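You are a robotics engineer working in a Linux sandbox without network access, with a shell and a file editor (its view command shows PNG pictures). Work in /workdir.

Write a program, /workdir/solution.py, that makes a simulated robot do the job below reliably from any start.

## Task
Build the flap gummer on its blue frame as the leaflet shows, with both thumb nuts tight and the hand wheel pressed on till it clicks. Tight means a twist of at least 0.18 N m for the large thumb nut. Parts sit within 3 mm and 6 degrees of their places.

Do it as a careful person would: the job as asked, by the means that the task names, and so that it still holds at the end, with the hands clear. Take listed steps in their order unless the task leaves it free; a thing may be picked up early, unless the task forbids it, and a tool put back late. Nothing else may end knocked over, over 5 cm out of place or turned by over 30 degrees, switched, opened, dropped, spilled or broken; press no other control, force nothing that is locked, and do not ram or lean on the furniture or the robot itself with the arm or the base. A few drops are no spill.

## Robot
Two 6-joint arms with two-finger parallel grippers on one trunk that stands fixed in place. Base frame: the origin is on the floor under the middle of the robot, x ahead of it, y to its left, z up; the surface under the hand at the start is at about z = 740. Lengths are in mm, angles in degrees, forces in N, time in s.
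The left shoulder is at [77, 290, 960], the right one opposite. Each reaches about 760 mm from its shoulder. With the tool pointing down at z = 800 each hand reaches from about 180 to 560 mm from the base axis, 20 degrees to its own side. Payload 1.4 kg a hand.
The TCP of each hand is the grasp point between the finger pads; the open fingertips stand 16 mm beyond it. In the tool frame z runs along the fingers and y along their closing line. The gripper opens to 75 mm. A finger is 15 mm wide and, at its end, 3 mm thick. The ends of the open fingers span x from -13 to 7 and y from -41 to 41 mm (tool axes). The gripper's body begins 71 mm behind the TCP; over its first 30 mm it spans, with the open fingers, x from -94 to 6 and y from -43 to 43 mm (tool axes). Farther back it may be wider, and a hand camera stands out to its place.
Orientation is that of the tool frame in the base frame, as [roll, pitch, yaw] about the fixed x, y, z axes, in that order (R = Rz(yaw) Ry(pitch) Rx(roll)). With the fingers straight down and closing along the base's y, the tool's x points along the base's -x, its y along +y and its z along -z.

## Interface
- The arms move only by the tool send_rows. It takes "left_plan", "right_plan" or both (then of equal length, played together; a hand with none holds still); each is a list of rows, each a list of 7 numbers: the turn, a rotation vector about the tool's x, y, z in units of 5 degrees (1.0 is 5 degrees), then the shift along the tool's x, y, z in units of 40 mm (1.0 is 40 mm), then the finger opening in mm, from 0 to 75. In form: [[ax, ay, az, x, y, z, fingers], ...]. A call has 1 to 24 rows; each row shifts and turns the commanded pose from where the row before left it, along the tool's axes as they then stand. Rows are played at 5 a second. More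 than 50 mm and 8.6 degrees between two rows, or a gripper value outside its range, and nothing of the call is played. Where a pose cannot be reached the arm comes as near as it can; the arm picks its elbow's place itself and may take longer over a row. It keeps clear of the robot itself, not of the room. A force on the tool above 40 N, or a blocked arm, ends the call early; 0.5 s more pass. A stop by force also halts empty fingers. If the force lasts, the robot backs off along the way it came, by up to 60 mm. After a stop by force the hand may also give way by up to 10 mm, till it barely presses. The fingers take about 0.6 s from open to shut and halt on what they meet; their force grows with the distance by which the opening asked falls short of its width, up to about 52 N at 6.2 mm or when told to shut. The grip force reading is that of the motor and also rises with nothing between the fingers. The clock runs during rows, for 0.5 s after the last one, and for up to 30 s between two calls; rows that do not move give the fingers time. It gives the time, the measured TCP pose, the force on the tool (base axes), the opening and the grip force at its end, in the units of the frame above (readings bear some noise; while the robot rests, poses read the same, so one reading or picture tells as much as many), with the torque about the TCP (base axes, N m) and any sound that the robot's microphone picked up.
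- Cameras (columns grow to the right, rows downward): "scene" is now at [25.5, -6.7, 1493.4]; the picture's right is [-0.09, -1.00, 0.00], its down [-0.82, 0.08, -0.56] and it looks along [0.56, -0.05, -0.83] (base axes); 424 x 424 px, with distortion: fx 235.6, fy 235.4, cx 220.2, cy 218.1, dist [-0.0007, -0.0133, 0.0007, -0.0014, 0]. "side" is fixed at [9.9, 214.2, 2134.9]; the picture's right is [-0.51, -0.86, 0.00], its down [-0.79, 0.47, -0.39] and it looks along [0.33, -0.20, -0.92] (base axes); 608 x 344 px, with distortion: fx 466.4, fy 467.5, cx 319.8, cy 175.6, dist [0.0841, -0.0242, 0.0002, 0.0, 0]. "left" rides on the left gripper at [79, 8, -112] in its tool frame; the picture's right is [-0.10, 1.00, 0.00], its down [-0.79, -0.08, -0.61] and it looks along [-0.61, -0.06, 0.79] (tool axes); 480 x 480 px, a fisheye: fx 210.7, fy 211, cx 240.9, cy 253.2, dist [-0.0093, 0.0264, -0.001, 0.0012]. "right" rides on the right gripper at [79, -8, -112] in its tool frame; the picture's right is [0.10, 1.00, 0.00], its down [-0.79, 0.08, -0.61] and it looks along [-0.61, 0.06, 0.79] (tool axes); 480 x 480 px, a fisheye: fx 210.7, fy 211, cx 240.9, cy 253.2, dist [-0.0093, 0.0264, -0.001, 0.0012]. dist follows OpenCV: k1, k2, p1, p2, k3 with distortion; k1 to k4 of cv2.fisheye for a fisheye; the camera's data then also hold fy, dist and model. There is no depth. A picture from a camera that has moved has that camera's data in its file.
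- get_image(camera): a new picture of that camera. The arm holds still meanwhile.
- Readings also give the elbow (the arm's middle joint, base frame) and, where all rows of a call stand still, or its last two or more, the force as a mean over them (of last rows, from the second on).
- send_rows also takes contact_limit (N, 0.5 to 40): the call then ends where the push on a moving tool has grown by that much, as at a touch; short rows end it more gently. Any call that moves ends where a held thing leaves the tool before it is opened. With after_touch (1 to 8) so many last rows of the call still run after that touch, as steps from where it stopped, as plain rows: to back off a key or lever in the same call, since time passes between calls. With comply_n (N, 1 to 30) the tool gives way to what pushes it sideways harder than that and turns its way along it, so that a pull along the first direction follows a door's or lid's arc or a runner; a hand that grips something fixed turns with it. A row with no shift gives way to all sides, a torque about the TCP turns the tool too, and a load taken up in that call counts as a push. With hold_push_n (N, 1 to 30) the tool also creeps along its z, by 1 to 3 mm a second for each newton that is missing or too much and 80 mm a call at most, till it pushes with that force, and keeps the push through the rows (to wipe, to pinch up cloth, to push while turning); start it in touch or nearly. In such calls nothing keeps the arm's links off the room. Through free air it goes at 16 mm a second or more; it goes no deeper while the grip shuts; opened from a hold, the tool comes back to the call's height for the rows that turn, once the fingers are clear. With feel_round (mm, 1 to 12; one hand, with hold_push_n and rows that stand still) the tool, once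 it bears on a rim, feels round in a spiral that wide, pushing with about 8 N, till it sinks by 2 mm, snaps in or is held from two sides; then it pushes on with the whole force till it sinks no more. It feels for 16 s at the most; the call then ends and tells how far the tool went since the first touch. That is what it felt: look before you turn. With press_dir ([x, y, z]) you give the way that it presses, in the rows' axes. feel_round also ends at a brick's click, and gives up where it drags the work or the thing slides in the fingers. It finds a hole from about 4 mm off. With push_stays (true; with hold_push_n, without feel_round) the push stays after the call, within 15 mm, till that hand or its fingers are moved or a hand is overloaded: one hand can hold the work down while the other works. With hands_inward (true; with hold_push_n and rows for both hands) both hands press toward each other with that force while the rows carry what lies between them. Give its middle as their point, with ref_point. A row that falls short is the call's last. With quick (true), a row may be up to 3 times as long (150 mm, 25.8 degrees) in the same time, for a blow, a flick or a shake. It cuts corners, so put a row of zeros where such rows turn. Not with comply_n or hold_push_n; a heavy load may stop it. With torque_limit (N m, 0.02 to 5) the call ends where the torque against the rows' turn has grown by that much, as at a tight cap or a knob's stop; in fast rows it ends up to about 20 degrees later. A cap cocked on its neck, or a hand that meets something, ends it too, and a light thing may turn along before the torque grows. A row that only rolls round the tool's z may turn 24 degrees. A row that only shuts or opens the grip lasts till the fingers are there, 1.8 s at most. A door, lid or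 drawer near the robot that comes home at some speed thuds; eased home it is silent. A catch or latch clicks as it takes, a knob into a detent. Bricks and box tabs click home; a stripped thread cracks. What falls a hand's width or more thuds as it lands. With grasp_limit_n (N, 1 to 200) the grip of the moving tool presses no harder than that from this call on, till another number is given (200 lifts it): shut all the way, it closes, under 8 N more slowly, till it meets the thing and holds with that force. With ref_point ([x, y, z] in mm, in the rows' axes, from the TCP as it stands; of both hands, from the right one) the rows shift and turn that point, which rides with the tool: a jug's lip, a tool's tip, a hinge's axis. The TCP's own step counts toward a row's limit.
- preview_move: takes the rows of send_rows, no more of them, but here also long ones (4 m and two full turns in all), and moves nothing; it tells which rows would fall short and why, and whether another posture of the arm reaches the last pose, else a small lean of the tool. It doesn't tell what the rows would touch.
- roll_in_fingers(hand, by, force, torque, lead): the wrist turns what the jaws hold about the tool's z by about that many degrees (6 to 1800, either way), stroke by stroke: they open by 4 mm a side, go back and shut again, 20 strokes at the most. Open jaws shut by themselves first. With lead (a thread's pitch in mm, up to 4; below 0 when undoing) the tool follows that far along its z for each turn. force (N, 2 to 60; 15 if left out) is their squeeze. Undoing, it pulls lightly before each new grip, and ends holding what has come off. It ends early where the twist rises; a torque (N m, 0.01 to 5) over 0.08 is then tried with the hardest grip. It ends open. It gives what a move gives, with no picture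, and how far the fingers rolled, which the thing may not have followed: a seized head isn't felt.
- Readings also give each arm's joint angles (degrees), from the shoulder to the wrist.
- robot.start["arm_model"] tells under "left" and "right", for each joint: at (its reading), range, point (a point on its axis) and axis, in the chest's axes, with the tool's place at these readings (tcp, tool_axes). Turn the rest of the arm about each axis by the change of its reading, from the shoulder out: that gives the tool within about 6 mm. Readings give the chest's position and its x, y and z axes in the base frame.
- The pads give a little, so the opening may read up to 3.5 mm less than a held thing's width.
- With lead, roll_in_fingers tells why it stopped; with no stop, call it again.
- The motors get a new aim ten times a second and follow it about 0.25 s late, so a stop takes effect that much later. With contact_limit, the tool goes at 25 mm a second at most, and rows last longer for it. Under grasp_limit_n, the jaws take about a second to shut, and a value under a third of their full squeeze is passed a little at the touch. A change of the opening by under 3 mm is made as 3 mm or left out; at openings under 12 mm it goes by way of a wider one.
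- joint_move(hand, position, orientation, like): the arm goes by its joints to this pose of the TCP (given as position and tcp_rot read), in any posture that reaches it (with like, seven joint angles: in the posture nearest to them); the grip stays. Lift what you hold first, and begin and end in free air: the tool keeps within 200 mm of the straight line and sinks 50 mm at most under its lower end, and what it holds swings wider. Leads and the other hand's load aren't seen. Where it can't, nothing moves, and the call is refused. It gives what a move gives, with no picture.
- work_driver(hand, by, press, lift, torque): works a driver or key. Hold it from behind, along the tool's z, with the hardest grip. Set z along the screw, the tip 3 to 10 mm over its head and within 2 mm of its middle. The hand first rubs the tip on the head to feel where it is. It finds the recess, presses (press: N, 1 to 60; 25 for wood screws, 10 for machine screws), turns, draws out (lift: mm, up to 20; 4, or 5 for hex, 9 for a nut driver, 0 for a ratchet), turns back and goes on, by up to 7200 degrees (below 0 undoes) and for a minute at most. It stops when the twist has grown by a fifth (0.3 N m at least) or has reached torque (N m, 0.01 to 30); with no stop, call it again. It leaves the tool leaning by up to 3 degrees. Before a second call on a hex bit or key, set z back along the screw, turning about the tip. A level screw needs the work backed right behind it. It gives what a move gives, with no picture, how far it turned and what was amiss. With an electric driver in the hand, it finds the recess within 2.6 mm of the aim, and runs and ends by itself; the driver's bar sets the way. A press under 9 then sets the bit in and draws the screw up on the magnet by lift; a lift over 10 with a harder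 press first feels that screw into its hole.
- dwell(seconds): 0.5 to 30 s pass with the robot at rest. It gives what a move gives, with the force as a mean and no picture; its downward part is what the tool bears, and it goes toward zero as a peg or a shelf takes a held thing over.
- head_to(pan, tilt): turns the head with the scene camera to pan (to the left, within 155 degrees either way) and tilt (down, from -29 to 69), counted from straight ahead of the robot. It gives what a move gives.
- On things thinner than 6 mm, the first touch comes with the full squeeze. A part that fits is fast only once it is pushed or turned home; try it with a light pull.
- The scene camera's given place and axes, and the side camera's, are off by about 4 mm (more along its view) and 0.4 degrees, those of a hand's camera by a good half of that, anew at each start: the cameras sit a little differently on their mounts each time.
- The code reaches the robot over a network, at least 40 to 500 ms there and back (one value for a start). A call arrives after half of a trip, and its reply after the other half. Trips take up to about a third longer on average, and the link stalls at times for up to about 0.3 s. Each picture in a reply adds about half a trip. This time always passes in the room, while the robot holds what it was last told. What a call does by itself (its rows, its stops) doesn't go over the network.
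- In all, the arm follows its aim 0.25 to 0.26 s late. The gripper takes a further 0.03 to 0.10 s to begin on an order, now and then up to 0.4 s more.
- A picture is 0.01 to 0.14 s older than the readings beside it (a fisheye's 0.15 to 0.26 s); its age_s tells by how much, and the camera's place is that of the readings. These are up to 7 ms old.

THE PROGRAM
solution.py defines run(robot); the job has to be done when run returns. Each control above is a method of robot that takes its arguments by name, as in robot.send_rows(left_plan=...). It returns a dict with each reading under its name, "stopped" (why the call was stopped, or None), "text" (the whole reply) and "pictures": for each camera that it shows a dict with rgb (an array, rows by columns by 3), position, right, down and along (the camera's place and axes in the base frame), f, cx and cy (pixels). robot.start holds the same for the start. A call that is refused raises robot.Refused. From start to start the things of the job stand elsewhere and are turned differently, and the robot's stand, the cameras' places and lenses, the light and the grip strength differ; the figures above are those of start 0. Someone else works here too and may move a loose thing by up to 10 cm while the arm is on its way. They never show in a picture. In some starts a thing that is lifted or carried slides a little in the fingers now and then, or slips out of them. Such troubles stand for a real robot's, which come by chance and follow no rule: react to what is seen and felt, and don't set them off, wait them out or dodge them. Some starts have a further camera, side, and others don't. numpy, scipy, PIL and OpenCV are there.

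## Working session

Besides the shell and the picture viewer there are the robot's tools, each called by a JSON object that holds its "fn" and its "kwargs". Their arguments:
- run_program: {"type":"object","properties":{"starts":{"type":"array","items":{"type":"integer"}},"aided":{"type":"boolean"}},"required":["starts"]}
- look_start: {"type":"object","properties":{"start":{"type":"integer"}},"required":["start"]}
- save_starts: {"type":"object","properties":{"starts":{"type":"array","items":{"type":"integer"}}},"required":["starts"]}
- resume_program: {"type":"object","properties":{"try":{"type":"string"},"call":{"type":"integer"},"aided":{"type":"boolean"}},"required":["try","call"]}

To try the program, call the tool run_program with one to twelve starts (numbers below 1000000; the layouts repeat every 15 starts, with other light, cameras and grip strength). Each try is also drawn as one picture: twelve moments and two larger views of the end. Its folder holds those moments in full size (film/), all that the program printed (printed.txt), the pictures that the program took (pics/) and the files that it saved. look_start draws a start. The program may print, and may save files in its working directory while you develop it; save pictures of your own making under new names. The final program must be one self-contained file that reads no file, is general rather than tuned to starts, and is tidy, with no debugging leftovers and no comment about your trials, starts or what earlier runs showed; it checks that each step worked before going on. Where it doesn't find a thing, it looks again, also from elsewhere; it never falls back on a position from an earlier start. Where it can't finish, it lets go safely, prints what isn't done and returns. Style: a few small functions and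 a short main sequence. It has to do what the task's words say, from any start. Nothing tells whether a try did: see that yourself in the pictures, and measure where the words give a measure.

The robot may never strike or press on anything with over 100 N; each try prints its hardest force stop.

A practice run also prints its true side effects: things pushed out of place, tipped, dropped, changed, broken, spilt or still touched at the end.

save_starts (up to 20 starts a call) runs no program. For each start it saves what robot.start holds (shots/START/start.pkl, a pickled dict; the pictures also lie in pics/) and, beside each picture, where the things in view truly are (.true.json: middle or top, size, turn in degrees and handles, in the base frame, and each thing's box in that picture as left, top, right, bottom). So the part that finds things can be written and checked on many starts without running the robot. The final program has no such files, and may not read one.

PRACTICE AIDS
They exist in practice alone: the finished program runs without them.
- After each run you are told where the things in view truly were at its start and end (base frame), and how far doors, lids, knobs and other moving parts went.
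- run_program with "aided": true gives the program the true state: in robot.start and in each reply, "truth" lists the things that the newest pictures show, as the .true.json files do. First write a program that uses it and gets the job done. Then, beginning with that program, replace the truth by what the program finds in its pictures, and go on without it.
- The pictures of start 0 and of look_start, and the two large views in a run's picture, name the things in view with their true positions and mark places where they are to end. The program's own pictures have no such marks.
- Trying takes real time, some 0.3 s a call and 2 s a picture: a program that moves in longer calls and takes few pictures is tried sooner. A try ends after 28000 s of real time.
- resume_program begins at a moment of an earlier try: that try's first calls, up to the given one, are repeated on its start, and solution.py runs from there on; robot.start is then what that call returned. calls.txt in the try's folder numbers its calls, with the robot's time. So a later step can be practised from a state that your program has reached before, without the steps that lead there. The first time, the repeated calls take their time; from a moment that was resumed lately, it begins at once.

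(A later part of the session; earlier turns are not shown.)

```bash
cd /workdir && cat src/f_planning.py
```

```text
# ---------------------------------------------------------------- planning

Grasp = collections.namedtuple("Grasp", "tool width length cost")
Leg = collections.namedtuple("Leg", "hand grasp opening source target")
PAD = shift(2, 0, -9)


def clearance(points, things):
    """How far each set of points keeps from the things and the robot's mount, which count as solid down to the bench."""
    gaps = np.full(points.shape[:-1], 25.0)
    for thing in [*things, Thing("mount", on_bench(0, 0, 0))]:
        shape, where, corners = thing.shape, thing.pose, thing.corners
        near = ((points > corners.min(0) - [25, 25, 200]) & (points < corners.max(0) + 25)).all(-1)
        if near.any():
            underside = shape.normals @ where[2, :3] < -.3
            gaps[near] = np.minimum(gaps[near], shape.distance(carry(inv(where), points[near]), 1e3 * underside))
    return gaps.min(-1, initial=25)


@functools.lru_cache
def grasps(kind):
    """The ways to hold a part: the tool's pose in the part's axes, and how far from their pads the fingers still
    flank it. Those at 45 degrees also suit a fallen part."""
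    found, tip, size = [], finger(1, 0)[0].corners, SHAPES[kind].high
    flips = (0, 180) if KINDS[kind].period == 360 else (0,)
    tilts = (*range(-50, 51, 10), -45, 45, 53, 56, 59, *([-135, 135] if kind in ("block", "nut") else []))
    for axis, width, height, lowest, reach, across in KINDS[kind].grips:
        half = size[int(axis == "x")]
        for flip, tilt in itertools.product(flips, tilts):
            offs = {-reach: 5, reach: 5, 0: 0} | ({3 - half: 12} if tilt >= 50 and "roller" not in kind else {})
            for off, cost in offs.items():
                tool = pose(about("y", -tilt) @ DOWN, (off, across, height)) @ PAD
                x, _, z = carry(tool, tip).T
                beyond = max(0, (x * np.sign(tilt)).max() - half + .5) * np.sign(tilt) * (tilt % 90 == 45)
                raised = max(0, lowest - z.min()) if abs(tilt) < 90 else min(0, size[2] - .5 - z.max())
                tool = shift(-beyond, 0, raised) @ tool
                x, _, z = carry(tool, finger_points(0)).T
                length = np.abs(x[z < size[2] + 2].clip(-half, half) - off).max()
                if length < half or not across:
                    tool = pose(about("z", flip + 90 * (axis == "x"))) @ tool
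                    found.append(Grasp(tool, width, length, cost + across / 10))
    return found


def strain(hand, tools, rise):
    """How awkward it is for an arm to take these poses and to rise straight up from them."""
    tilts = np.degrees(np.arccos(-tools[..., 2, 2].clip(-1, 1)))
    costs, able = np.full(tilts.shape, np.inf), tilts < 62
    margins = np.minimum(hand.margin(tools[able]), hand.margin(shift(z=rise) @ tools[able]))
    stretch = np.maximum(-46 - hand.joints_for(tools[able])[..., 2], 0)
    costs[able] = np.where(margins > 1.5, 8 * np.exp(-np.abs(margins) / 8) + stretch / 2, np.inf)
    return costs + (tilts / 40) ** 2


def yielding(hand, tool, force):
    """How far the command has to lead the tool for it to exert a force, as a cost; too long a lead stops the arm."""
    joints = hand.joints_for(tool)
    led = joints + hand.give(joints, tool[:3, 3], force)
    lead = norm((hand.tool_at(led) - tool)[:3, 3])
    return lead / 15 if lead < 120 and (led > LOWEST).all() and (led < HIGHEST).all() else np.inf


def crowding(bench, hand, tool, gap, things, least):
    """How near the hand comes to the things, to the bench and to what is unknown on it at this pose, as a cost."""
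    hull = hand.hull(hand.joints_for(tool), gap)
    heights, reach = hull[:, 2] - BENCH, norm(hull - tool[:3, 3])
    corners = carry(inv(tool), np.vstack([np.zeros(3), *(thing.corners for thing in things)]))
    room = min(clearance(hull[reach < 170], things), clearance(hull[reach >= 170], things) - 10,
               gripper(round(gap)).distance(corners).min(), np.where(reach < 60, 10 * heights + 20, heights - 1).min())
    unknown = bench.at(bench.top, hull[heights < 55]) > bench.at(bench.bare, hull[heights < 55])
    return 5 * np.exp(-room / 3) + min(unknown.sum(), 8) if room > least else np.inf


def unlucky(work, tools):
    """A cost for poses like those of earlier mishaps."""
    alikes = [(np.abs((tools - tool)[..., :2, :]) < [.3, .3, .3, 40]).all((-1, -2)) for tool in work.mishaps]
    return 4 * sum(alikes, np.zeros(tools.shape[:-2]))


class Station:
    """Places at which a part may rest, with what it costs to have each hand and grasp there. The fingers open by
    play on each side. A part that really lies askew to a place is turned into it as they shut."""

    def __init__(self, work, kind, places, things, rise=30, play=8, least=2, really=None):
        self.hands, self.bench, self.grasps, self.things, self.least = work.hands, work.bench, grasps(kind), things, least
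        self.poses = np.reshape(places, (-1, 1, 4, 4)) @ symmetries(kind)
        self.tools = self.poses[:, :, None] @ np.array([grasp.tool for grasp in self.grasps])
        widths, lengths = np.transpose([(grasp.width, grasp.length) for grasp in self.grasps])
        extra, pads = 0, self.tools @ inv(PAD)
        if really is not None:
            back = (really @ inv(places))[:, None, None]
            askew, off = np.arccos(back[..., 0, 0].clip(-1, 1)), norm((back @ pads - pads)[..., :2, 3])
            widths = widths / np.cos(askew) + 2 * lengths * np.tan(askew) + 2 * off
            extra = np.where((widths < 68) & (off < 8), 25 * askew + off, np.inf)
        self.openings = np.broadcast_to(np.minimum(widths + 2 * play, 75), self.tools.shape[:3])
        self.costs = np.array([strain(hand, self.tools, rise) for hand in self.hands]) + extra + unlucky(work, self.tools)
        self.checked = np.zeros(self.costs.shape, bool)

    def best(self):
        """The cost for each place and each pair of hand and grasp."""
        return np.hstack(self.costs.min(2))

    def check(self, place, pair):
        """Gives the part's best pose for this pair, the opening, and whether the cost already included the crowding."""
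        side, grasp = divmod(pair, len(self.grasps))
        at = side, place, self.costs[side, place, :, grasp].argmin(), grasp
        known, self.checked[at] = self.checked[at], True
        if not known and np.isfinite(self.costs[at]):
            self.costs[at] += crowding(self.bench, self.hands[side], self.tools[at[1:]], self.openings[at[1:]], self.things, self.least)
        return self.poses[at[1:3]], self.openings[at[1:]], known


def route(*stations):
    """The cheapest way of a part through these stations, as its cost and its legs."""
    hands, ways = stations[0].hands, stations[0].grasps
    price = np.tile([grasp.cost for grasp in ways], len(hands)) + 8
    for _ in range(800):
        totals, choices = np.zeros(1), []
        for here, there in zip(stations, stations[1:]):
            holding = totals[:, None] + here.best() + price
            arriving = holding.min(0) + there.best()
            totals = arriving.min(1)
            choices.insert(0, (here, there, holding.argmin(0), arriving.argmin(1)))
        if not np.isfinite(totals.min()):
            break
        place, legs, sure = totals.argmin(), [], True
        for here, there, origins, pairs in choices:
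            pair, (side, grasp) = pairs[place], divmod(pairs[place], len(ways))
            (target, _, a), (source, opening, b) = there.check(place, pair), here.check(origins[pair], pair)
            place, sure = origins[pair], sure and a and b
            legs.insert(0, Leg(hands[side], ways[grasp], opening, source, target))
        if sure:
            return totals.min(), legs
    return np.inf, []


def start_station(work, part):
    """Where a part lies, also as turned about its middle or, if it is long, about an end."""
    yaws = [] if "roller" in part.kind or not KINDS[part.kind].period else [-15, 15, -30, 30, -42, 42]
    pivots = carry(part.pose, [(x, 0, 0) for x in (0, -75, 75) if abs(x) < part.shape.high[0]])
    places = [pose(about("z", yaw), pivot) @ shift(*-pivot) @ part.pose for yaw in yaws for pivot in pivots]
    return Station(work, part.kind, np.array([part.pose, *places]), work.besides(part), really=part.pose)


def seat_station(work, kind, where, things):
    """A part's seat. It is best seen from above and in the usual grip; a nut needs room to turn, the wheel a firm push."""
    rise = max(KINDS[kind].gates, default=0) + 12 + BENCH - where[2, 3]
    station = Station(work, kind, where, things, max(rise, 25), 3, -2)
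    if kind == "nut":
        arcs = np.cumprod([np.roll(station.costs < 9, i, 2) for i in range(14)], 0).sum(0) + .01
        station.costs += 20 / arcs + 200 / arcs.max((2, 3), keepdims=True) - 220 / 14
    sight = station.tools[..., :3, :3] @ (inv(PAD) - work.hands[0].mount)[:3, 3]
    slant = norm(sight[..., :2]) / np.maximum(-sight[..., 2], 1)
    station.costs += 8 * np.clip(slant - .7, 0, 3) if kind in SMALL else 3 * np.clip(slant - 1.5, 0, 3) * (kind != "wheel")
    station.costs += [0 if grasp.width == KINDS[kind].grips[0].width else 10 if kind in SMALL else np.inf for grasp in station.grasps]
    for at in np.argwhere(np.isfinite(station.costs)) if kind == "wheel" else ():
        station.costs[tuple(at)] += yielding(work.hands[at[0]], station.tools[tuple(at[1:])], -28 * where[:3, 2])
    return station


def free_places(work, part, ways):
    """Poses in which a part may be set down on the free bench in these stances."""
    bench, shape, period, places = work.bench, part.shape, KINDS[part.kind].period, []
    room = bench.room([*work.reserved, *(thing.corners for thing in work.besides(part))])
    reach = np.min([norm(bench.places - hand.shoulder[:2]) for hand in work.hands], 0)
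    merit = np.where(room > 20 + shape.high[:2].min(), np.minimum(room - shape.radius, 45) - np.abs(reach - 390) / 6, -np.inf)
    while len(places) < 36 and merit.max() > -150:
        places.append(bench.places.reshape(-1, 2)[merit.argmax()])
        merit[norm(bench.places - places[-1]) < 50] = -np.inf
    poses = [on_bench(*place, yaw) @ shift(z=-carry(way, shape.corners)[:, 2].min()) @ way
             for place in places for way in ways for yaw in range(0, period or 1 + 330 * (abs(way[2, 2]) < .5), 30)]
    return [where for where in poses if bench.at(room, carry(where, shape.points[::5])).min() > 20] or [on_bench(2000, 0, 0)]


def free_station(work, part, ways):
    return Station(work, part.kind, free_places(work, part, ways), work.besides(part))


def plan(work, part, goal, direct=True):
    """The cost and the legs that take a part to its goal, straight or by way of free places."""
    source = start_station(work, part)
    routes = [route(source, goal) if direct else (np.inf, [])]
    if routes[0][0] > 21 and "roller" not in part.kind:
        upright = free_station(work, part, stances(part.kind)[:1])
        first = free_station(work, part, stances(part.kind)[1:3]) if part.pose[2, 2] < -.5 else upright
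        routes += [route(source, first, goal)]
        routes += [route(source, first, upright, goal)] if routes[1][0] > 36 else []
    return min(routes, key=lambda item: item[0])
```

```bash
cd /workdir && cat src/b_things.py && cat src/j_fasten.py src/k_main.py
```

```text
# ---------------------------------------------------------------- the kit

# count: how many there are. rest: the height of the shape's origin when it lies ready. level, colour: where in the
# shape it is sought, and what shows there. period: the turn after which it looks the same (0: round). weight: in N.
# grips: the usual one first. gates: the heights in the frame at which it enters a fit. squeeze: the grip's force.
Kind = collections.namedtuple("Kind", "count rest level colour period weight grips gates squeeze", defaults=(0, (), (), FIRM))
# The axis that the fingers close along, the width there, the height of the pads, the lowest level for the fingertips,
# how far along the part they may be from its middle, and where across it they close.
Grip = collections.namedtuple("Grip", "axis width height lowest reach across", defaults=(0, 0))
KINDS = {
    "frame": Kind(1, 0, 21.8, "blue", 360),
    "block": Kind(4, 0, 15, "bronze", 180, .8, [Grip("x", 20.6, 24, 1), Grip("y", 26.6, 24, 1)], [106]),
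    "trough": Kind(1, 0, 22.8, "steel", 180, 1, [Grip("y", 50, 14, 6, 60), Grip("x", 2.5, 18, 13, 0, 75)], [110, 78, 28]),
    "brass roller": Kind(1, 25, 0, "brass", 360, 5.3, [Grip("y", 34, -2, -12, 20)], [114, 85]),
    "wiper": Kind(1, 0, 6.6, "yellow", 360, 1.5, [Grip("y", 8.2, 15, 13, 40)], [103, 59]),
    "red roller": Kind(1, 25, 0, "red", 180, 1.5, [Grip("y", 27.8, -1, -12, 40)], [118]),
    "cap": Kind(2, 0, 8.4, "steel", 180, .6, [Grip("y", 57.8, 4, 0), Grip("x", 22, 4, 0, 18)], [138, 120]),
    "buffer": Kind(2, 0, 9.3, "black", 0, 0, [Grip("y", 18, 4, 0)], [138], 11),
    "nut": Kind(2, 0, 12.1, "brass", 0, .4, [Grip("y", 25, 6, 0)], [138.7]),
    "wheel": Kind(1, 0, 23, "black", 0, .5, [Grip("y", 54, 19, 2)]),
    "table": Kind(1, 14, 5.8, "cream", 180, .7, [Grip("y", 56, 3, -1, 66)], [83.6]),
    "fence": Kind(2, 0, 15.6, "orange", 180, .2, [Grip("y", 51.6, 6, 0), Grip("x", 14, 6, 0, 16)], [83.6]),
}
# Parts so small that a picture does not tell how far away they are.
SMALL = ("cap", "buffer", "nut", "fence")
# Parts that sit on the frame without play, and so help to tell where it is.
RIGID = ("block", "cap", "nut", "table")
# How the parts may come to lie after a fall, as turns of their shapes.
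FALLS = {"block": [(90, 0, 0), (0, 90, 0), (180, 0, 0)], "fence": [(0, 90, 0)], "buffer": [(90, 0, 0)],
         "nut": [(90, 0, 0), (180, 0, 0)], "wheel": [(40, 0, 0), (180, 0, 0)], "table": [(0, 0, 0)],
         "brass roller": [(0, 0, 0)], "red roller": [(0, 0, 0)]}
# The leaflet's steps: each part with its seat in the frame's axes.
STEPS = [
    *[("block", shift(s * 90, 15.4, 45.5)) for s in BOTH],
    ("trough", shift(0, 15.4, 23)),
    ("brass roller", shift(0, 15.4, 54.5)),
    ("wiper", shift(0, 53.3, 48.5)),
    *[("block", shift(s * 90, 15.4, 76.5)) for s in BOTH],
    ("red roller", shift(0, 15.4, 85.5)),
    *[("cap", shift(s * 90, 15.4, 108.5)) for s in BOTH],
    *[("buffer", shift(s * 90, 35.4, 117.2)) for s in BOTH],
    *[("nut", shift(s * 90, 35.4, 127)) for s in BOTH],
    ("wheel", pose(about("y", 90), (106, 15.4, 54.5))),
    ("table", shift(0, -37.1, 64)),
    *[("fence", shift(s * 66, -37.1, 69.8)) for s in BOTH],
]


class Thing:
    """A thing on the bench, or one that rides on a hand or on the frame."""

    def __init__(self, kind, where):
        self.kind, self.shape = kind, SHAPES[kind]
        self.put(where)

    @property
    def pose(self):
        return self.on.pose @ self.local if self.on else self.local

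    @property
    def place(self):
        return self.pose[:3, 3]

    @property
    def corners(self):
        return carry(self.pose, self.shape.corners)

    def put(self, where, on=None, anchored=True):
        """Notes the thing's pose. Later measurements are drawn toward the last one that was anchored."""
        self.on, self.local = on, inv(on.pose) @ where if on else where
        self.anchor = self.local if anchored else self.anchor


@functools.lru_cache(1)
def assembly(*parts):
    """The shape of the frame with these parts on it."""
    solids = [Solid(*np.split(carry(part.local, solid.corners), 2), list(COLOURS)[solid.colour])
              for part in parts for solid in part.shape.solids]
    return Shape(*SHAPES["frame"].solids, *solids, step=2.5)


@functools.lru_cache
def symmetries(kind):
    """The turns that leave a part as it was."""
    period = KINDS[kind].period or 15
    rolls = np.arange(0, 360, 15) if "roller" in kind else [0]
    return pose(about("z", np.arange(0, 360, period))[:, None] @ about("x", rolls)).reshape(-1, 4, 4)


def alike(kind, where, wanted):
    """Of the poses that are as good as where, the one that is turned most like wanted."""
    poses = where @ symmetries(kind)
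    return poses[(poses * wanted)[:, :3, :3].sum((1, 2)).argmax()]


def stances(kind):
    """The ways a thing may rest on the bench; in the first it lies ready."""
    shape, fallen = SHAPES[kind], [turn(fall) for fall in FALLS.get(kind, ())]
    return [shift(z=KINDS[kind].rest), *[pose(r, [*-r[:2] @ shape.middle, -(shape.corners @ r[2]).min()]) for r in fallen]]


def levelled(kind, where):
    """The pose of a thing that rests on the bench, nearest to a measured one."""
    ways = (np.array(stances(kind))[:, None] @ symmetries(kind)).reshape(-1, 4, 4)
    flat = where @ inv(ways)
    yaws = np.degrees(np.arctan2(flat[:, 1, 0] - flat[:, 0, 1], flat[:, 0, 0] + flat[:, 1, 1]))
    poses = on_bench(0, 0, yaws) @ ways
    poses[:, :2, 3] = where[:2, 3]
    return poses[norm(difference(where, poses)).argmin()]


# ---------------------------------------------------------------- thumb nuts and hand wheel

# The twist, in N m, that counts as tight: well over what is asked, since the joints' friction is in the reading.
TIGHT = .36


def sweep(hand, axis, tool):
    """The tool's poses in a clockwise turn about the z axis of a pose, as far as the arm follows."""
    tools = axis @ pose(about("z", -np.arange(0, 240, 5))) @ inv(axis) @ tool
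    return tools[:max(2, np.argmin(np.r_[strain(hand, tools, 5) < 9, False]))]


def longest_sweep(work, nut):
    """The hand and the poses for the longest free turn of a nut; a slight tilt keeps the wrist over the stud."""
    sweeps = []
    for hand, yaw, tilt in itertools.product(work.hands, range(0, 360, 5), (0, 6, 12, 20, 30)):
        tools = sweep(hand, nut.pose, nut.pose @ pose(about("z", yaw) @ about("y", -tilt) @ DOWN, 6 * UP) @ PAD)
        sweeps.append((len(tools) - abs(tilt - 12) / 4 - 2 * unlucky(work, tools).max(), hand, tools))
    for _, hand, tools in sorted(sweeps, key=lambda item: -item[0]):
        if len(tools) > 4 and all(np.isfinite(crowding(work.bench, hand, tool, 45, work.besides(nut), -2)) for tool in tools[::4]):
            return hand, tools
    raise Trouble("there is no room to turn the nut")


def twist(hand, tools):
    """Turns what the fingers hold, pressing lightly. Gives the torque at the end."""
    hand.lead = hand.give(hand.joints, tools[0, :3, 3], -4 * UP)
    hand.glide(hand.joints_for(tools[1:]), 1.25, False)
    hand.lead = np.zeros(6)
    return hand.reply[hand.name + "_wrist_torque"][2]


def tighten(hand, tools):
    """Turns the nut with a firm grip, a little at a time, till it is tight or the stroke ends."""
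    hand.grip(0)
    return any(twist(hand, tools[first:first + 13]) > TIGHT for first in range(0, len(tools) - 1, 12))


def turn_down(work, nut, seat):
    """Turns a nut that is on its stud, stroke by stroke, till it is tight; gently as long as it runs free."""
    frame, height, torque = work.frame, 6.5, 0
    nut.put(frame.pose @ seat, frame)
    hand, tools = longest_sweep(work, nut)
    stroke, hand.opening = inv(frame.pose) @ tools, 45
    travel(work, hand, shift(z=35) @ tools[0])
    see_frame(work, hand.look(), 10)
    lower(hand, frame.pose @ stroke[0])
    for _ in range(1400 // len(stroke)):
        off = see_mounted(work, hand.look(), nut, seat, (height, 0, 3, 7))
        if off is None:
            raise Trouble("the nut is not on its stud")
        height, tools = off[5], frame.pose @ stroke
        hand.settle(tools[0], nut.place, np.array([2, 2, 4, 1.2, 1.2, 2]), tries=2)
        if norm((hand.pose - tools[0])[:3, 3]) > 8:
            raise Trouble("the fingers do not get down to the nut")
        if height > 4.2 and torque < .1:
            hand.grip(0, 20)
            torque = twist(hand, tools)
        elif tighten(hand, tools):
            return release(hand)
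        hand.grip(45)
        hand.glide(hand.joints_for(tools[norm(hand.joints_for(tools) - hand.joints).argmin()::-1]), 1.25)
        hand.jump(hand.aim)
    raise Trouble("the nut does not get tight")


def screw_on(work, hand, seat):
    """Sets the held nut on its stud and screws it down. One that sinks right over the stud is upside down."""
    nut, gate = hand.held, KINDS["nut"].gates[0]
    arrive(work, hand, shift(z=gate + 30 - seat[2, 3]) @ seat)
    with may_slip(hand):
        enter(work, hand, seat, gate, 3.2)
        hand.dip(nut.place, 4)
        if work.in_frame(nut)[2] < seat[2, 3] + 3:
            nut.put(nut.pose @ pose(about("y", 180), (0, 0, nut.shape.high[2])), hand)
            raise Trouble("the nut is upside down")
    with contextlib.suppress(Trouble):
        twist(hand, sweep(hand, pose(place=nut.place), hand.pose))
    let_go(work, hand, work.frame, 30 * UP)
    for _ in range(3):
        with contextlib.suppress(Trouble):
            return turn_down(work, nut, seat)
        release(work.mishap())
    turn_down(work, nut, seat)


def push_home(hand, goal, way):
    """Pushes what the fingers hold along a direction, harder and harder, till it snaps in."""
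    start, hand.heard = pose(goal[:3, :3], hand.pose[:3, 3]), ""
    for force in range(4, 33, 4):
        hand.lead = hand.give(hand.joints, hand.held.place, force * way)
        hand.move(shift(*way * ((hand.pose - start)[:3, 3] @ way + 2)) @ start, .1, False)
        if "snap" in hand.heard or "click" in hand.heard:
            return True
    return False


def feel_height(work, hand, seat):
    """Lets the held wheel's hub down on the shaft's end, which tells how high it truly is."""
    wheel, resting = hand.held, shift(6, 0, 12.2) @ seat
    lower(hand, holding(hand, work.frame.pose @ shift(z=15) @ resting))
    line_up(work, hand, resting, True)
    for _ in range(4):
        before = wheel.place[2]
        hand.dip(wheel.place, 10)
        if before - wheel.place[2] < 4.5:
            return along_sight(wheel, hand.eye, resting[2, 3] - work.in_frame(wheel)[2])
    raise Trouble("the wheel's hub does not meet the shaft")


def thread(work, hand, seat):
    """Rubs the held wheel's hub up and down the shaft's end; tells whether it slid over it."""
    wheel, frame = hand.held, work.frame
    for out, rise in ((19, 18), (18, 0)):
        lower(hand, holding(hand, frame.pose @ shift(out, 0, rise) @ seat))
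    hand.settle(holding(hand, frame.pose @ shift(17) @ seat), wheel.place, np.array([1.5, 1.5, 1.5, .6, .6, .6]))
    for rise in (0, 0, 5, -5, 8, -8, 0):
        hand.lead = hand.give(hand.joints, wheel.place, -3 * frame.pose[:3, 0])
        out = work.in_frame(wheel)[0] - seat[0, 3]
        hand.move(holding(hand, frame.pose @ shift(min(out - 2, 13), 0, rise) @ seat), .06, False)
        if (off := work.in_frame(wheel) - seat[:3, 3])[0] < 9:
            return norm(off[1:]) < 5
    return False


def press_on(work, hand, seat):
    """Slides the held hand wheel on to the roller's shaft and presses till it clicks."""
    frame = work.frame
    arrive(work, hand, shift(25, 0, 35) @ seat)
    for attempt, aside in enumerate((0, -2, 2, 0, -3.5, 3.5, -1, 1, -5, 5)):
        if attempt % 3 == 0:
            feel_height(work, hand, seat)
        with contextlib.suppress(Trouble):
            if thread(work, hand, shift(y=aside) @ seat) and push_home(hand, holding(hand, frame.pose @ seat), -frame.pose[:3, 0]):
                return let_go(work, hand, frame, frame.pose[:3, :3] @ [30, 0, 30])
        if not hand.gripping:
            break
        hand.lead = np.zeros(6)
        for rise in (work.in_frame(hand.held)[2] - seat[2, 3], 30):
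            lower(hand, holding(hand, frame.pose @ shift(22, 0, rise) @ seat), False)
    raise Trouble("the hand wheel does not click")


# ---------------------------------------------------------------- the job

TRIES = 14


def recover(work, part, trouble, leg=None):
    """After a mishap: puts a part that is still held back where it came from, or else looks for it."""
    print(f"Trying again, since {trouble}.")
    hand, place = work.mishap(), part.place
    if hand.held and hand.gripping:
        with contextlib.suppress(Trouble):
            hand.move(shift(z=max(0, BENCH + 150 - part.corners[:, 2].min())) @ hand.pose, .5, False)
            return set_down(work, hand, resting_place(work, hand, leg.source @ leg.grasp.tool), True)
    work.forget(part)
    work.doubted.append((part.kind, place))
    release(hand)
    search(work, part.kind, place)


def take_along(work, part, legs):
    """Takes a part along the first of its legs, to a free place or to its seat; tells whether it got there."""
    leg = legs[0]
    seat = inv(work.frame.pose) @ leg.target
    try:
        if not pick(work, part, leg):
            return False
        if len(legs) > 1:
            set_down(work, leg.hand, leg.target)
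        else:
            {"nut": screw_on, "wheel": press_on}.get(part.kind, mount)(work, leg.hand, seat)
            work.fitted.append(part)
        return True
    except (Trouble, ValueError, leg.hand.robot.Refused) as trouble:
        recover(work, part, trouble, leg)
        return False


def set_aside(work, part, site):
    """Moves a part to a free place from which it is easily mounted once the frame stands at this site."""
    for _ in range(3):
        legs = plan(work, part, seat_station(work, part.kind, site @ dict(STEPS)[part.kind], []), False)[1]
        if not legs or take_along(work, part, legs) or part not in work.things:
            return


def advance(work, kind, seat, attempt):
    """Brings the handiest part of a kind one move nearer to its seat; tells whether it is mounted."""
    plans = [(*plan(work, part, seat_station(work, kind, work.frame.pose @ seat, work.besides(part))), part)
             for part in work.loose if part.kind == kind]
    if not plans:
        return take_stock(work, kind)
    _, legs, part = min(plans, key=lambda item: item[0])
    fussy = reach_of(work, part) > 600 and kind in ("cap", "nut", "trough", "table") and attempt < 3
    if "roller" not in kind and route(*[start_station(work, part)] * 2)[0] > (30 if fussy else 70):
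        try:
            return draw_nearer(work, part)
        except Trouble as trouble:
            return recover(work, part, trouble)
    if not legs:
        clear_way(work, [work.frame.pose])
        return take_stock(work, kind)
    return take_along(work, part, legs) and len(legs) == 1


def deliver(work, kind, seat):
    for attempt in range(TRIES):
        with contextlib.suppress(Trouble, ValueError):
            if advance(work, kind, seat, attempt):
                return
    raise Unfinished(f"the {kind} could not be fitted")


def withdraw(work, hand):
    """Opens a hand and takes it out of the way."""
    with contextlib.suppress(Trouble):
        if hand.opening == 0:
            release(hand)
        hand.opening = 75
        park(work, hand)


def run(robot):
    work, steps = Work(robot), list(STEPS)
    try:
        take_stock(work, "brass roller")
        bring_frame(work)
        while steps:
            deliver(work, *steps[0])
            del steps[0]
    except (Trouble, Unfinished, ValueError, robot.Refused) as reason:
        print(f"Stopping, since {reason}. Not fitted: {', '.join(kind for kind, _ in steps)}.")
    for hand in sorted(work.hands, key=lambda hand: hand.pose[2, 3]):
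        withdraw(work, hand)
```

```bash
cd /workdir && cat src/g_handling.py
```

```text
# ---------------------------------------------------------------- handling parts

class Work:
    """The robot's hands and what is known about the bench."""

    def __init__(self, robot):
        self.hands, self.frame = [Hand(robot, "left"), Hand(robot, "right")], Thing("frame", on_bench(0, 0, 0))
        self.things, self.bench, self.tours = [self.frame], None, 0
        self.fitted, self.reserved, self.mishaps, self.lost, self.doubted = [], [], [], [], []

    @property
    def loose(self):
        return [thing for thing in self.besides(self.frame) if thing.kind in KINDS and not thing.on]

    def besides(self, *things):
        return [thing for thing in self.things if thing not in things]

    def forget(self, *parts):
        """Strikes out parts whose places are in doubt; they will be sought there first."""
        self.things = self.besides(*parts)
        self.lost += [(part.kind, part.place) for part in parts]

    def mishap(self):
        """Notes the pose of the hand that is at work as one to avoid, and gives that hand."""
        hand = min(self.hands, key=lambda hand: hand.pose[2, 3])
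        self.mishaps.append(hand.pose)
        hand.lead = np.zeros(6)
        return hand

    def trust(self, part):
        """Less than 1 where such a part was thought to lie before, and could not be taken."""
        return max(.5, .75 ** sum(kind == part.kind and norm(place - part.place) < 30 for kind, place in self.doubted))

    def in_frame(self, part):
        return (inv(self.frame.pose) @ part.pose)[:3, 3]


def lifted(tool, height):
    return shift(z=height - tool[2, 3]) @ tool


def park(work, hand):
    joints = np.array([60 * hand.side, -25, 15, -10, 0, 0.0])
    if np.abs(hand.joints - joints).max() > 8:
        cross(work, hand, hand.tool_at(joints))


def travel(work, hand, goal):
    """Takes a hand up, over everything and down to a pose, once the other hand is out of the way."""
    park(work, work.hands[hand.side > 0])
    cross(work, hand, goal)


def cross(work, hand, goal):
    start, load = hand.pose, carry(hand.held.local, hand.held.shape.points[::9]) if hand.held else np.zeros((1, 3))
    for height in max(start[2, 3], goal[2, 3]) + np.arange(0, 260, 20):
        over = np.linspace(*(hand.nearest(lifted(tool, height)) for tool in (start, goal)), 24)
        points = np.hstack([hand.hull(over, max(hand.gap, hand.opening)), carry(hand.tool_at(over), load)])
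        low, inner = points[points[..., 2] < BENCH + 150], hand.tool_at(over)[:, :2, 3]
        midway = (norm(low[:, :2] - inner[0]) > 130) & (norm(low[:, :2] - inner[-1]) > 130)
        if (clearance(points, work.besides(hand.held)).min() > 18 and points[..., 2].min() > BENCH + 50
                and not (work.bench and work.bench.at(work.bench.strange, low[midway]).any())):
            break
    hand.glide([*hand.way(start, lifted(start, height)), *over, *hand.way(lifted(goal, height), goal)])
    hand.jump(hand.aim)


def track(work, view, thing, spread, reach=0, guess=None):
    """Fits a thing in a view near where it is thought to be."""
    rigid = [part for part in work.fitted if part.kind in RIGID and thing is work.frame]
    shape, others = assembly(*rigid) if rigid else thing.shape, work.besides(thing, *rigid)
    guess, start = thing.pose if guess is None else guess, thing.pose
    spread = np.where(["roller" not in thing.kind, 1, KINDS[thing.kind].period, 1, 1, 1], spread, .01)
    try:
        if reach:
            guess = start = slide(view, shape, guess, reach, others)[0]
        return refine(view, shape, guess, spread, others, start=start)
    except Trouble:
        return Fit(view, guess, 0, None)


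def see_frame(work, view, reach=0):
    frame = work.frame
    guess, fits = levelled("frame", frame.pose), []
    for wider, yaw in ((reach, 0), (10, 0), (25, 0), *[(25 + yaw, s * yaw) for yaw in (5, 11, 17) for s in BOTH]):
        fits.append(track(work, view, frame, [1, 1, 3, 5, 5, 4], wider, guess @ pose(about("z", yaw))))
        if fits[-1].share > .38:
            break
    fit = max(fits, key=lambda fit: fit.share)
    if fit.share < .27:
        raise Trouble("the frame is not where it was")
    frame.put(fit.pose)


def see_held(work, view):
    """Measures how the held part lies in the fingers, which leave it free only along their pads. It is taken to have
    slipped only if that explains the picture much better. Of the wheel and of the small parts a picture tells neither
    the tilt nor the distance."""
    hand, part = view.hand, view.hand.held
    closing, start, fits = np.abs(part.local[1, :3]), part.local, []
    free = np.where([part.kind == "wheel", False, part.kind in SMALL], .04, 1)
    tilting = .2 if part.kind == "wiper" else .7 + .5 * free.min()
    spread = np.r_[np.where(closing > .7, tilting, .7), free * np.where(closing > .7, .4, [3, 3, 1.5])]
    slips = [(0, 0, 0), (0, -5, 0), (0, 5, 0), (0, 0, 5), *[(s * tilt, 0, 0) for tilt in (6, 12, 19) for s in BOTH]]
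    for tilt, along, down in slips[:None if free.min() == 1 else 4]:
        slid = free * (along * np.cross(closing, UP) - down * UP)
        part.local = inv(PAD) @ pose(about("y", tilt)) @ PAD @ start @ shift(*slid)
        fits.append(track(work, view, part, spread, guess=None if fits else hand.pose @ part.anchor))
        if fits[0].share > .55:
            break
    fit, part.local = max(fits, key=lambda fit: fit.share * (1.3 if fit is fits[0] else 1)), start
    if fit.share < .25:
        raise Trouble(f"the {part.kind} is not in the fingers as it was")
    part.put(fit.pose, hand, fit is not fits[0])


def see_lying(work, hand, part, reach):
    """Measures where a part lies, and which way round."""
    view, flips = hand.look(), (0, 180) if KINDS[part.kind].period == 360 and reach > 9 else (0,)
    spread = in_axes(part.pose, [1, 1, 6, reach / 2 + 1, reach / 2 + 1, 2.5])
    fit = max((track(work, view, part, spread, reach, pose(about("z", flip) @ part.pose[:3, :3], part.place)) for flip in flips),
              key=lambda fit: fit.share)
    share = fit.share * min(1, .15 + bench_around(view, Thing(part.kind, fit.pose), work.besides(part)))
    if share < (.35 if norm((fit.pose - part.pose)[:2, 3]) < 25 else .45):
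        raise Trouble(f"the {part.kind} is not where it was")
    part.put(fit.pose)


def along_sight(part, eye, rise):
    """Shifts a part till it lies that much higher, mostly along the line of sight, where a picture tells least."""
    ray = unit(part.place - eye)
    way = 25 * ray[2] * ray + UP
    part.put(shift(*way * rise / way[2]) @ part.pose, part.on)


def widest(work, part, tool, least, most):
    """The widest opening between these two that keeps the fingers well off all but the part."""
    gaps, others = range(int(min(most, 75)), int(least), -4), work.besides(part)
    return next((gap for gap in gaps if clearance(carry(tool, finger_points(gap)), others) > 6), min(least, 75))


def shut_on(hand, part, width):
    hand.grip(0, KINDS[part.kind].squeeze)
    if abs(hand.gap - width + 1.5) > 4 or not hand.gripping:
        raise Trouble(f"the fingers did not get the {part.kind}")
    hand.held = part


def close_in(hand, part, goal):
    """Brings the open fingers around a part. Where they reach down to the bench, its level corrects the part's place."""
    def height(tool):
        return carry(tool, finger_points(round(hand.opening)))[:, 2].min() - part.corners[:, 2].min()

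    bottom = carry(levelled(part.kind, part.pose), part.shape.corners)[:, 2].min()
    eye, touch = hand.eye, height(goal()) < 1.5 and bottom < BENCH + 2
    for _ in range(3):
        hand.move(shift(z=6 * touch) @ goal(), .3)
        hand.settle(goal(), goal()[:3, 3], np.array([2, 2, 2, 1.5, 1.5, 1.2]), touch, 3)
        if touch:
            hand.dip(hand.pose[:3, 3], height(hand.pose) + 8)
            if height(hand.pose) > 9:
                raise Trouble(f"the fingers do not get down beside the {part.kind}")
            along_sight(part, eye, height(hand.pose) - 2.2)
        if norm((hand.pose - goal())[:3, 3]) < 4:
            return


def pick(work, part, leg):
    """Takes a part up, unless it turns out to lie so differently that a new plan is due."""
    hand, grasp, expected = leg.hand, leg.grasp, part.pose
    approach = inv(part.pose) @ leg.source @ grasp.tool

    def goal():
        return pose((levelled(part.kind, part.pose) @ approach)[:3, :3], (part.pose @ approach)[:3, 3])

    hand.opening = 75
    travel(work, hand, shift(z=75) @ goal())
    see_lying(work, hand, part, 20)
    off = difference(expected, part.pose)
    if norm(off[:3]) > 12 or norm(off[3:]) > 15 or hand.margin(goal()) < .5:
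        part.put(levelled(part.kind, part.pose))
        return False
    hand.opening = widest(work, part, goal(), leg.opening, min(grasp.width + 36, grasp.width * 3.6))
    try:
        hand.move(shift(z=part.corners[:, 2].max() + 22 - goal()[2, 3]) @ goal(), .6)
        see_lying(work, hand, part, 0)
    except Trouble:
        hand.move(shift(z=75) @ goal())
        see_lying(work, hand, part, 0)
    close_in(hand, part, goal)
    off = difference(hand.pose, goal()) * [0, 1, 0, 1, 0, 1]
    shut_on(hand, part, grasp.width)
    part.put(hand.pose @ nudge(off) @ inv(grasp.tool), hand)
    hand.move(shift(z=35) @ hand.pose, .6)
    return True


def reach_of(work, part):
    return min(norm((hand.shoulder - part.place)[:2]) for hand in work.hands)


def sliding_way(work, part, wish, distance):
    """The direction in which to slide a part, and where to press it, from its middle: into free room, partly along
    its length, and mostly so if it is narrow enough to topple."""
    sizes, ways = np.ptp(part.shape.corners, axis=0), about("z", np.arange(0, 360, 5))[:, :, 0]
    axis = part.pose[:3, sizes.argmax()] * [1, 1, 0] * (sizes.max() > 50 and KINDS[part.kind].period > 0)
    room = work.bench.room([thing.corners for thing in work.besides(part) if thing.kind != "rest" or part.kind != "table"])
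    free = sum(work.bench.at(room, carry(part.pose, part.shape.points) + far * ways[:, None]).min(1).clip(0, 12)
               for far in (.4 * distance, distance))
    way = ways[(ways @ wish + np.abs(ways @ axis) * (3.5 if sizes[2] > sizes[:2].min() else 1) + free / 12).argmax()]
    return way, axis * np.sign(axis @ way) * sizes.max() / 4


def draw_nearer(work, part):
    """Presses the shut fingertips on a part that cannot be gripped where it lies, or on the trough's floor, and
    slides it away; the table, right off its rest."""
    hand = min(work.hands, key=lambda hand: norm(hand.shoulder - part.place))
    inward = unit((hand.shoulder - part.place) * [1, 1, 0])
    distance = 140 if part.corners[:, 2].min() > BENCH + 7 else 60
    way, handle = sliding_way(work, part, inward * (1 if reach_of(work, part) > 600 else .2), distance)
    swing = np.degrees(np.arctan2(-inward[1], -inward[0]))

    def tools(turns):
        spot = np.r_[(part.corners.mean(0) + handle)[:2], part.corners[:, 2].max() + 2]
        return pose(turns, spot - (part.kind == "trough") * (21 * UP + 8 * inward)) @ shift(z=-16)

    turns = np.array([about("z", swing) @ about("y", -tilt) @ about("z", spin) @ DOWN
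                      for tilt in range(0, 62, 3) for spin in range(-110, 111, 10)])
    costs = strain(hand, tools(turns), 30) + 20 * turns[:, 2, 2]
    costs = [cost + crowding(work.bench, hand, tool, 0, work.besides(part), 1) if np.isfinite(cost) else cost
             for cost, tool in zip(costs, tools(turns))]
    if not np.isfinite(min(costs)):
        raise Trouble(f"the {part.kind} is out of reach")
    hand.opening, turned = 75, turns[np.argmin(costs)]
    travel(work, hand, shift(z=80) @ tools(turned))
    see_lying(work, hand, part, 20)
    hand.grip(0)
    lower(hand, shift(z=6) @ tools(turned))
    tip = (hand.pose @ shift(z=16))[:3, 3]
    hand.dip(tip, 14)
    part.put(part.pose, hand)
    hand.lead = hand.give(hand.joints, tip, 2 * way - 4 * UP)
    for stage in line(hand.pose, shift(*way * distance) @ hand.pose, 20):
        hand.move(lifted(stage, hand.pose[2, 3]), .15, False)
    part.put(levelled(part.kind, part.pose))
    release(hand)
    hand.grip(75)
    see_lying(work, hand, part, 30)


def holding(hand, where):
    """The tool's pose that brings the held part to where."""
    return where @ inv(hand.held.local)


def release(hand, away=50 * UP, opening=None):
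    """Stops pushing, opens the fingers and takes them away."""
    hand.lead, hand.held = np.zeros(6), None
    hand.grip(hand.opening, hand.squeeze)
    hand.grip(opening or min(75, hand.gap + 20))
    hand.move(shift(*away) @ hand.pose, .5, False)


def let_go(work, hand, on=None, away=40 * UP):
    part = hand.held
    part.put(part.pose, on)
    release(hand, away, widest(work, part, hand.pose, hand.gap + 8, hand.gap + 22))


def lower(hand, goal, free=True):
    """Goes to a pose in short stages, each of which makes up for the error of the one before."""
    for stage in line(hand.pose, goal, 24):
        hand.move(stage, .3, free)


def suits(work, hand, where):
    """Whether the held part can be brought to a pose, the way it now lies in the fingers."""
    tool, others = holding(hand, where), work.besides(hand.held)
    return hand.margin(tool) > -2 and np.isfinite(crowding(work.bench, hand, tool, hand.gap, others, -6))


def resting_place(work, hand, source):
    """Where to set the held part down again: where the tool took it, if that still suits, or at a free place."""
    part = hand.held
    where = levelled(part.kind, source @ part.local)
    if "roller" in part.kind or suits(work, hand, where):
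        return where
    places = np.vstack([place @ symmetries(part.kind) for place in free_places(work, part, [pose(where[:3, :3])])])
    costs = strain(hand, holding(hand, places), 30)
    return next((places[i] for i in np.argsort(costs)[:40] if suits(work, hand, places[i])), where)


def set_down(work, hand, where, anyhow=False):
    """Sets the held part on the bench, unless it meets something well above it."""
    part = hand.held
    travel(work, hand, holding(hand, shift(z=30) @ where))
    with contextlib.suppress(Trouble):
        see_held(work, hand.look())
    lower(hand, holding(hand, shift(z=8) @ where))
    hand.move(holding(hand, shift(z=-7) @ where), .2, False)
    if part.place[2] > where[2, 3] + 14 and not anyhow:
        work.bench.bare = work.bench.bare > work.bench.covered([part.corners], 30)
        raise Trouble(f"something is in the way of the {part.kind}")
    let_go(work, hand)
    part.put(levelled(part.kind, part.pose))


def line_up(work, hand, where, dip):
    """Brings the held part to a pose in the frame's axes, by what the camera sees of both."""
    turns = min(1.5, 45 / hand.held.shape.radius)
    for _ in range(2):
        view, before = hand.look(), hand.joints
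        see_held(work, view)
        see_frame(work, view)
        goal = work.frame.pose @ where
        hand.settle(holding(hand, goal), goal[:3, 3], np.array([1.2, 1.2, turns, .6, .6, .6]), dip)
        if np.abs(hand.joints - before).max() < .7:
            break


def enter(work, hand, seat, gate, depth=5):
    """Lines the held part up over the mouth of a fit and lowers it in. If it catches, a large part is rubbed to
    and fro; then the likeliest place that is left is tried. The camera errs most along its line of sight."""
    part, mouth, missed = hand.held, shift(z=gate - seat[2, 3]) @ seat, []
    offs, inside = np.mgrid[-4:4.1:.25, -4:4.1:.25, 0:1].reshape(3, -1).T, max(gate - depth, seat[2, 3] + 4)
    for _ in range(12 if part.kind in SMALL else 4):
        lower(hand, holding(hand, work.frame.pose @ shift(z=8) @ mouth))
        sight = unit((part.place - hand.eye) @ work.frame.pose[:3, :3] * [1, 1, 0])
        odds = (1 + (offs @ sight / 2) ** 2 + (offs @ np.cross(UP, sight) / 1.3) ** 2) ** -1.5
        for miss in missed:
            odds *= 1 - .6 * np.exp(-(norm(offs - miss) / 1.5) ** 2)
        aim = shift(*offs[odds.argmax()]) @ mouth
        line_up(work, hand, aim, True)
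        hand.dip(part.place, work.in_frame(part)[2] - gate + 13)
        for push in (0, 2.5, -2.5):
            if part.kind not in SMALL and work.in_frame(part)[2] > inside:
                hand.lead = hand.give(hand.joints, part.place, push * work.frame.pose[:3, 1])
                hand.move(holding(hand, work.frame.pose @ shift(z=-13) @ aim), .2, False)
                hand.lead = np.zeros(6)
        if work.in_frame(part)[2] < inside:
            return
        if part.kind in SMALL and 2 - depth < (high := work.in_frame(part)[2] - gate) < 6.5:
            along_sight(part, hand.eye, -high)
        missed += [offs[odds.argmax()], (work.in_frame(part) - mouth[:3, 3]) * [1, 1, 0]]
    raise Trouble(f"the {part.kind} does not go in")


def arrive(work, hand, where):
    """Brings the held part to a pose in the frame's axes, from afar."""
    travel(work, hand, holding(hand, work.frame.pose @ where))
    view = hand.look()
    see_held(work, view)
    see_frame(work, view, 12)


def sink(work, hand, seat):
    """Lowers the held part along its guides. One that jams is held loosely, so that it can right itself."""
    part, level, kind = hand.held, seat[2, 3], KINDS[hand.held.kind]
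    for squeeze in (kind.squeeze, 7 + 3 * kind.weight):
        hand.squeeze = squeeze
        lower(hand, holding(hand, work.frame.pose @ shift(z=-5) @ seat), False)
        if work.in_frame(part)[2] < level + 2.5:
            return True
    if work.in_frame(part)[2] > level + max(5, .6 * (kind.gates[-1] - level)):
        hand.squeeze = kind.squeeze
        raise Trouble(f"the {part.kind} sticks on its way down")
    return False


def see_mounted(work, view, part, seat, heights):
    """Looks for a part at these heights over its seat. Gives by how much it is turned and shifted, if it shows."""
    with contextlib.suppress(Trouble):
        see_frame(work, view)
    fits, tilts = [], np.where([KINDS[part.kind].period == 0, part.kind in SMALL], .3, 2)
    for height in heights:
        part.put(work.frame.pose @ shift(z=height) @ seat, work.frame)
        fits.append(track(work, view, part, [*tilts, 2, 1.2, 1.2, 2]))
    fit = max(fits, key=lambda fit: fit.share + (fit is fits[0]) * (.2 if fit.share > .5 else .1))
    part.put(work.frame.pose @ seat, work.frame)
    return np.r_[difference(part.pose, fit.pose)[:3], (fit.pose - part.pose)[:3, 3]] if fit.share > .22 else None


@contextlib.contextmanager
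def may_slip(hand):
    """Passes over a trouble in which the held part has left the fingers; it may well have dropped into place."""
    try:
        yield
    except Trouble:
        if hand.gripping:
            raise


def mount(work, hand, seat):
    """Lowers the held part to its seat and lets go of it; if it does not sit well, takes it again and starts over.
    The table comes in from the front, under the caps."""
    part, frame, width = hand.held, work.frame, hand.gap + 1
    gates, level, local = KINDS[part.kind].gates, seat[2, 3], part.local
    mouth = shift(0, -16 * (part.kind == "table"), gates[0] - level) @ seat
    arrive(work, hand, shift(z=30) @ mouth)
    if not suits(work, hand, frame.pose @ seat):
        raise Trouble(f"the {part.kind} has slid too far in the fingers")
    if part.kind == "table":
        lower(hand, holding(hand, frame.pose @ shift(z=8) @ mouth))
    for last in (False, False, False, True):
        sunk = False
        with may_slip(hand):
            for gate in gates:
                enter(work, hand, seat, gate)
            local, sunk = part.local, sink(work, hand, seat)
        let_go(work, hand, frame, (gates[0] + 15 - level) * UP)
        off = see_mounted(work, hand.look(), part, seat, (0, 6, 12, 20, 30))
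        if off is None and not sunk:
            break
        if off is None or norm(off[:3]) < 4 and norm(off[3:] * [1, 1, .7 if part.kind in SMALL else 1]) < 5.5 or sunk and last:
            return
        try:
            lower(hand, frame.pose @ shift(z=max(0, off[5])) @ seat @ inv(local))
            shut_on(hand, part, width)
        except Trouble:
            release(hand)
            if see_mounted(work, hand.look(), part, seat, [0]) is None:
                break
            return
        part.put(hand.pose @ local, hand)
    raise Trouble(f"the {part.kind} does not sit at its place")
```

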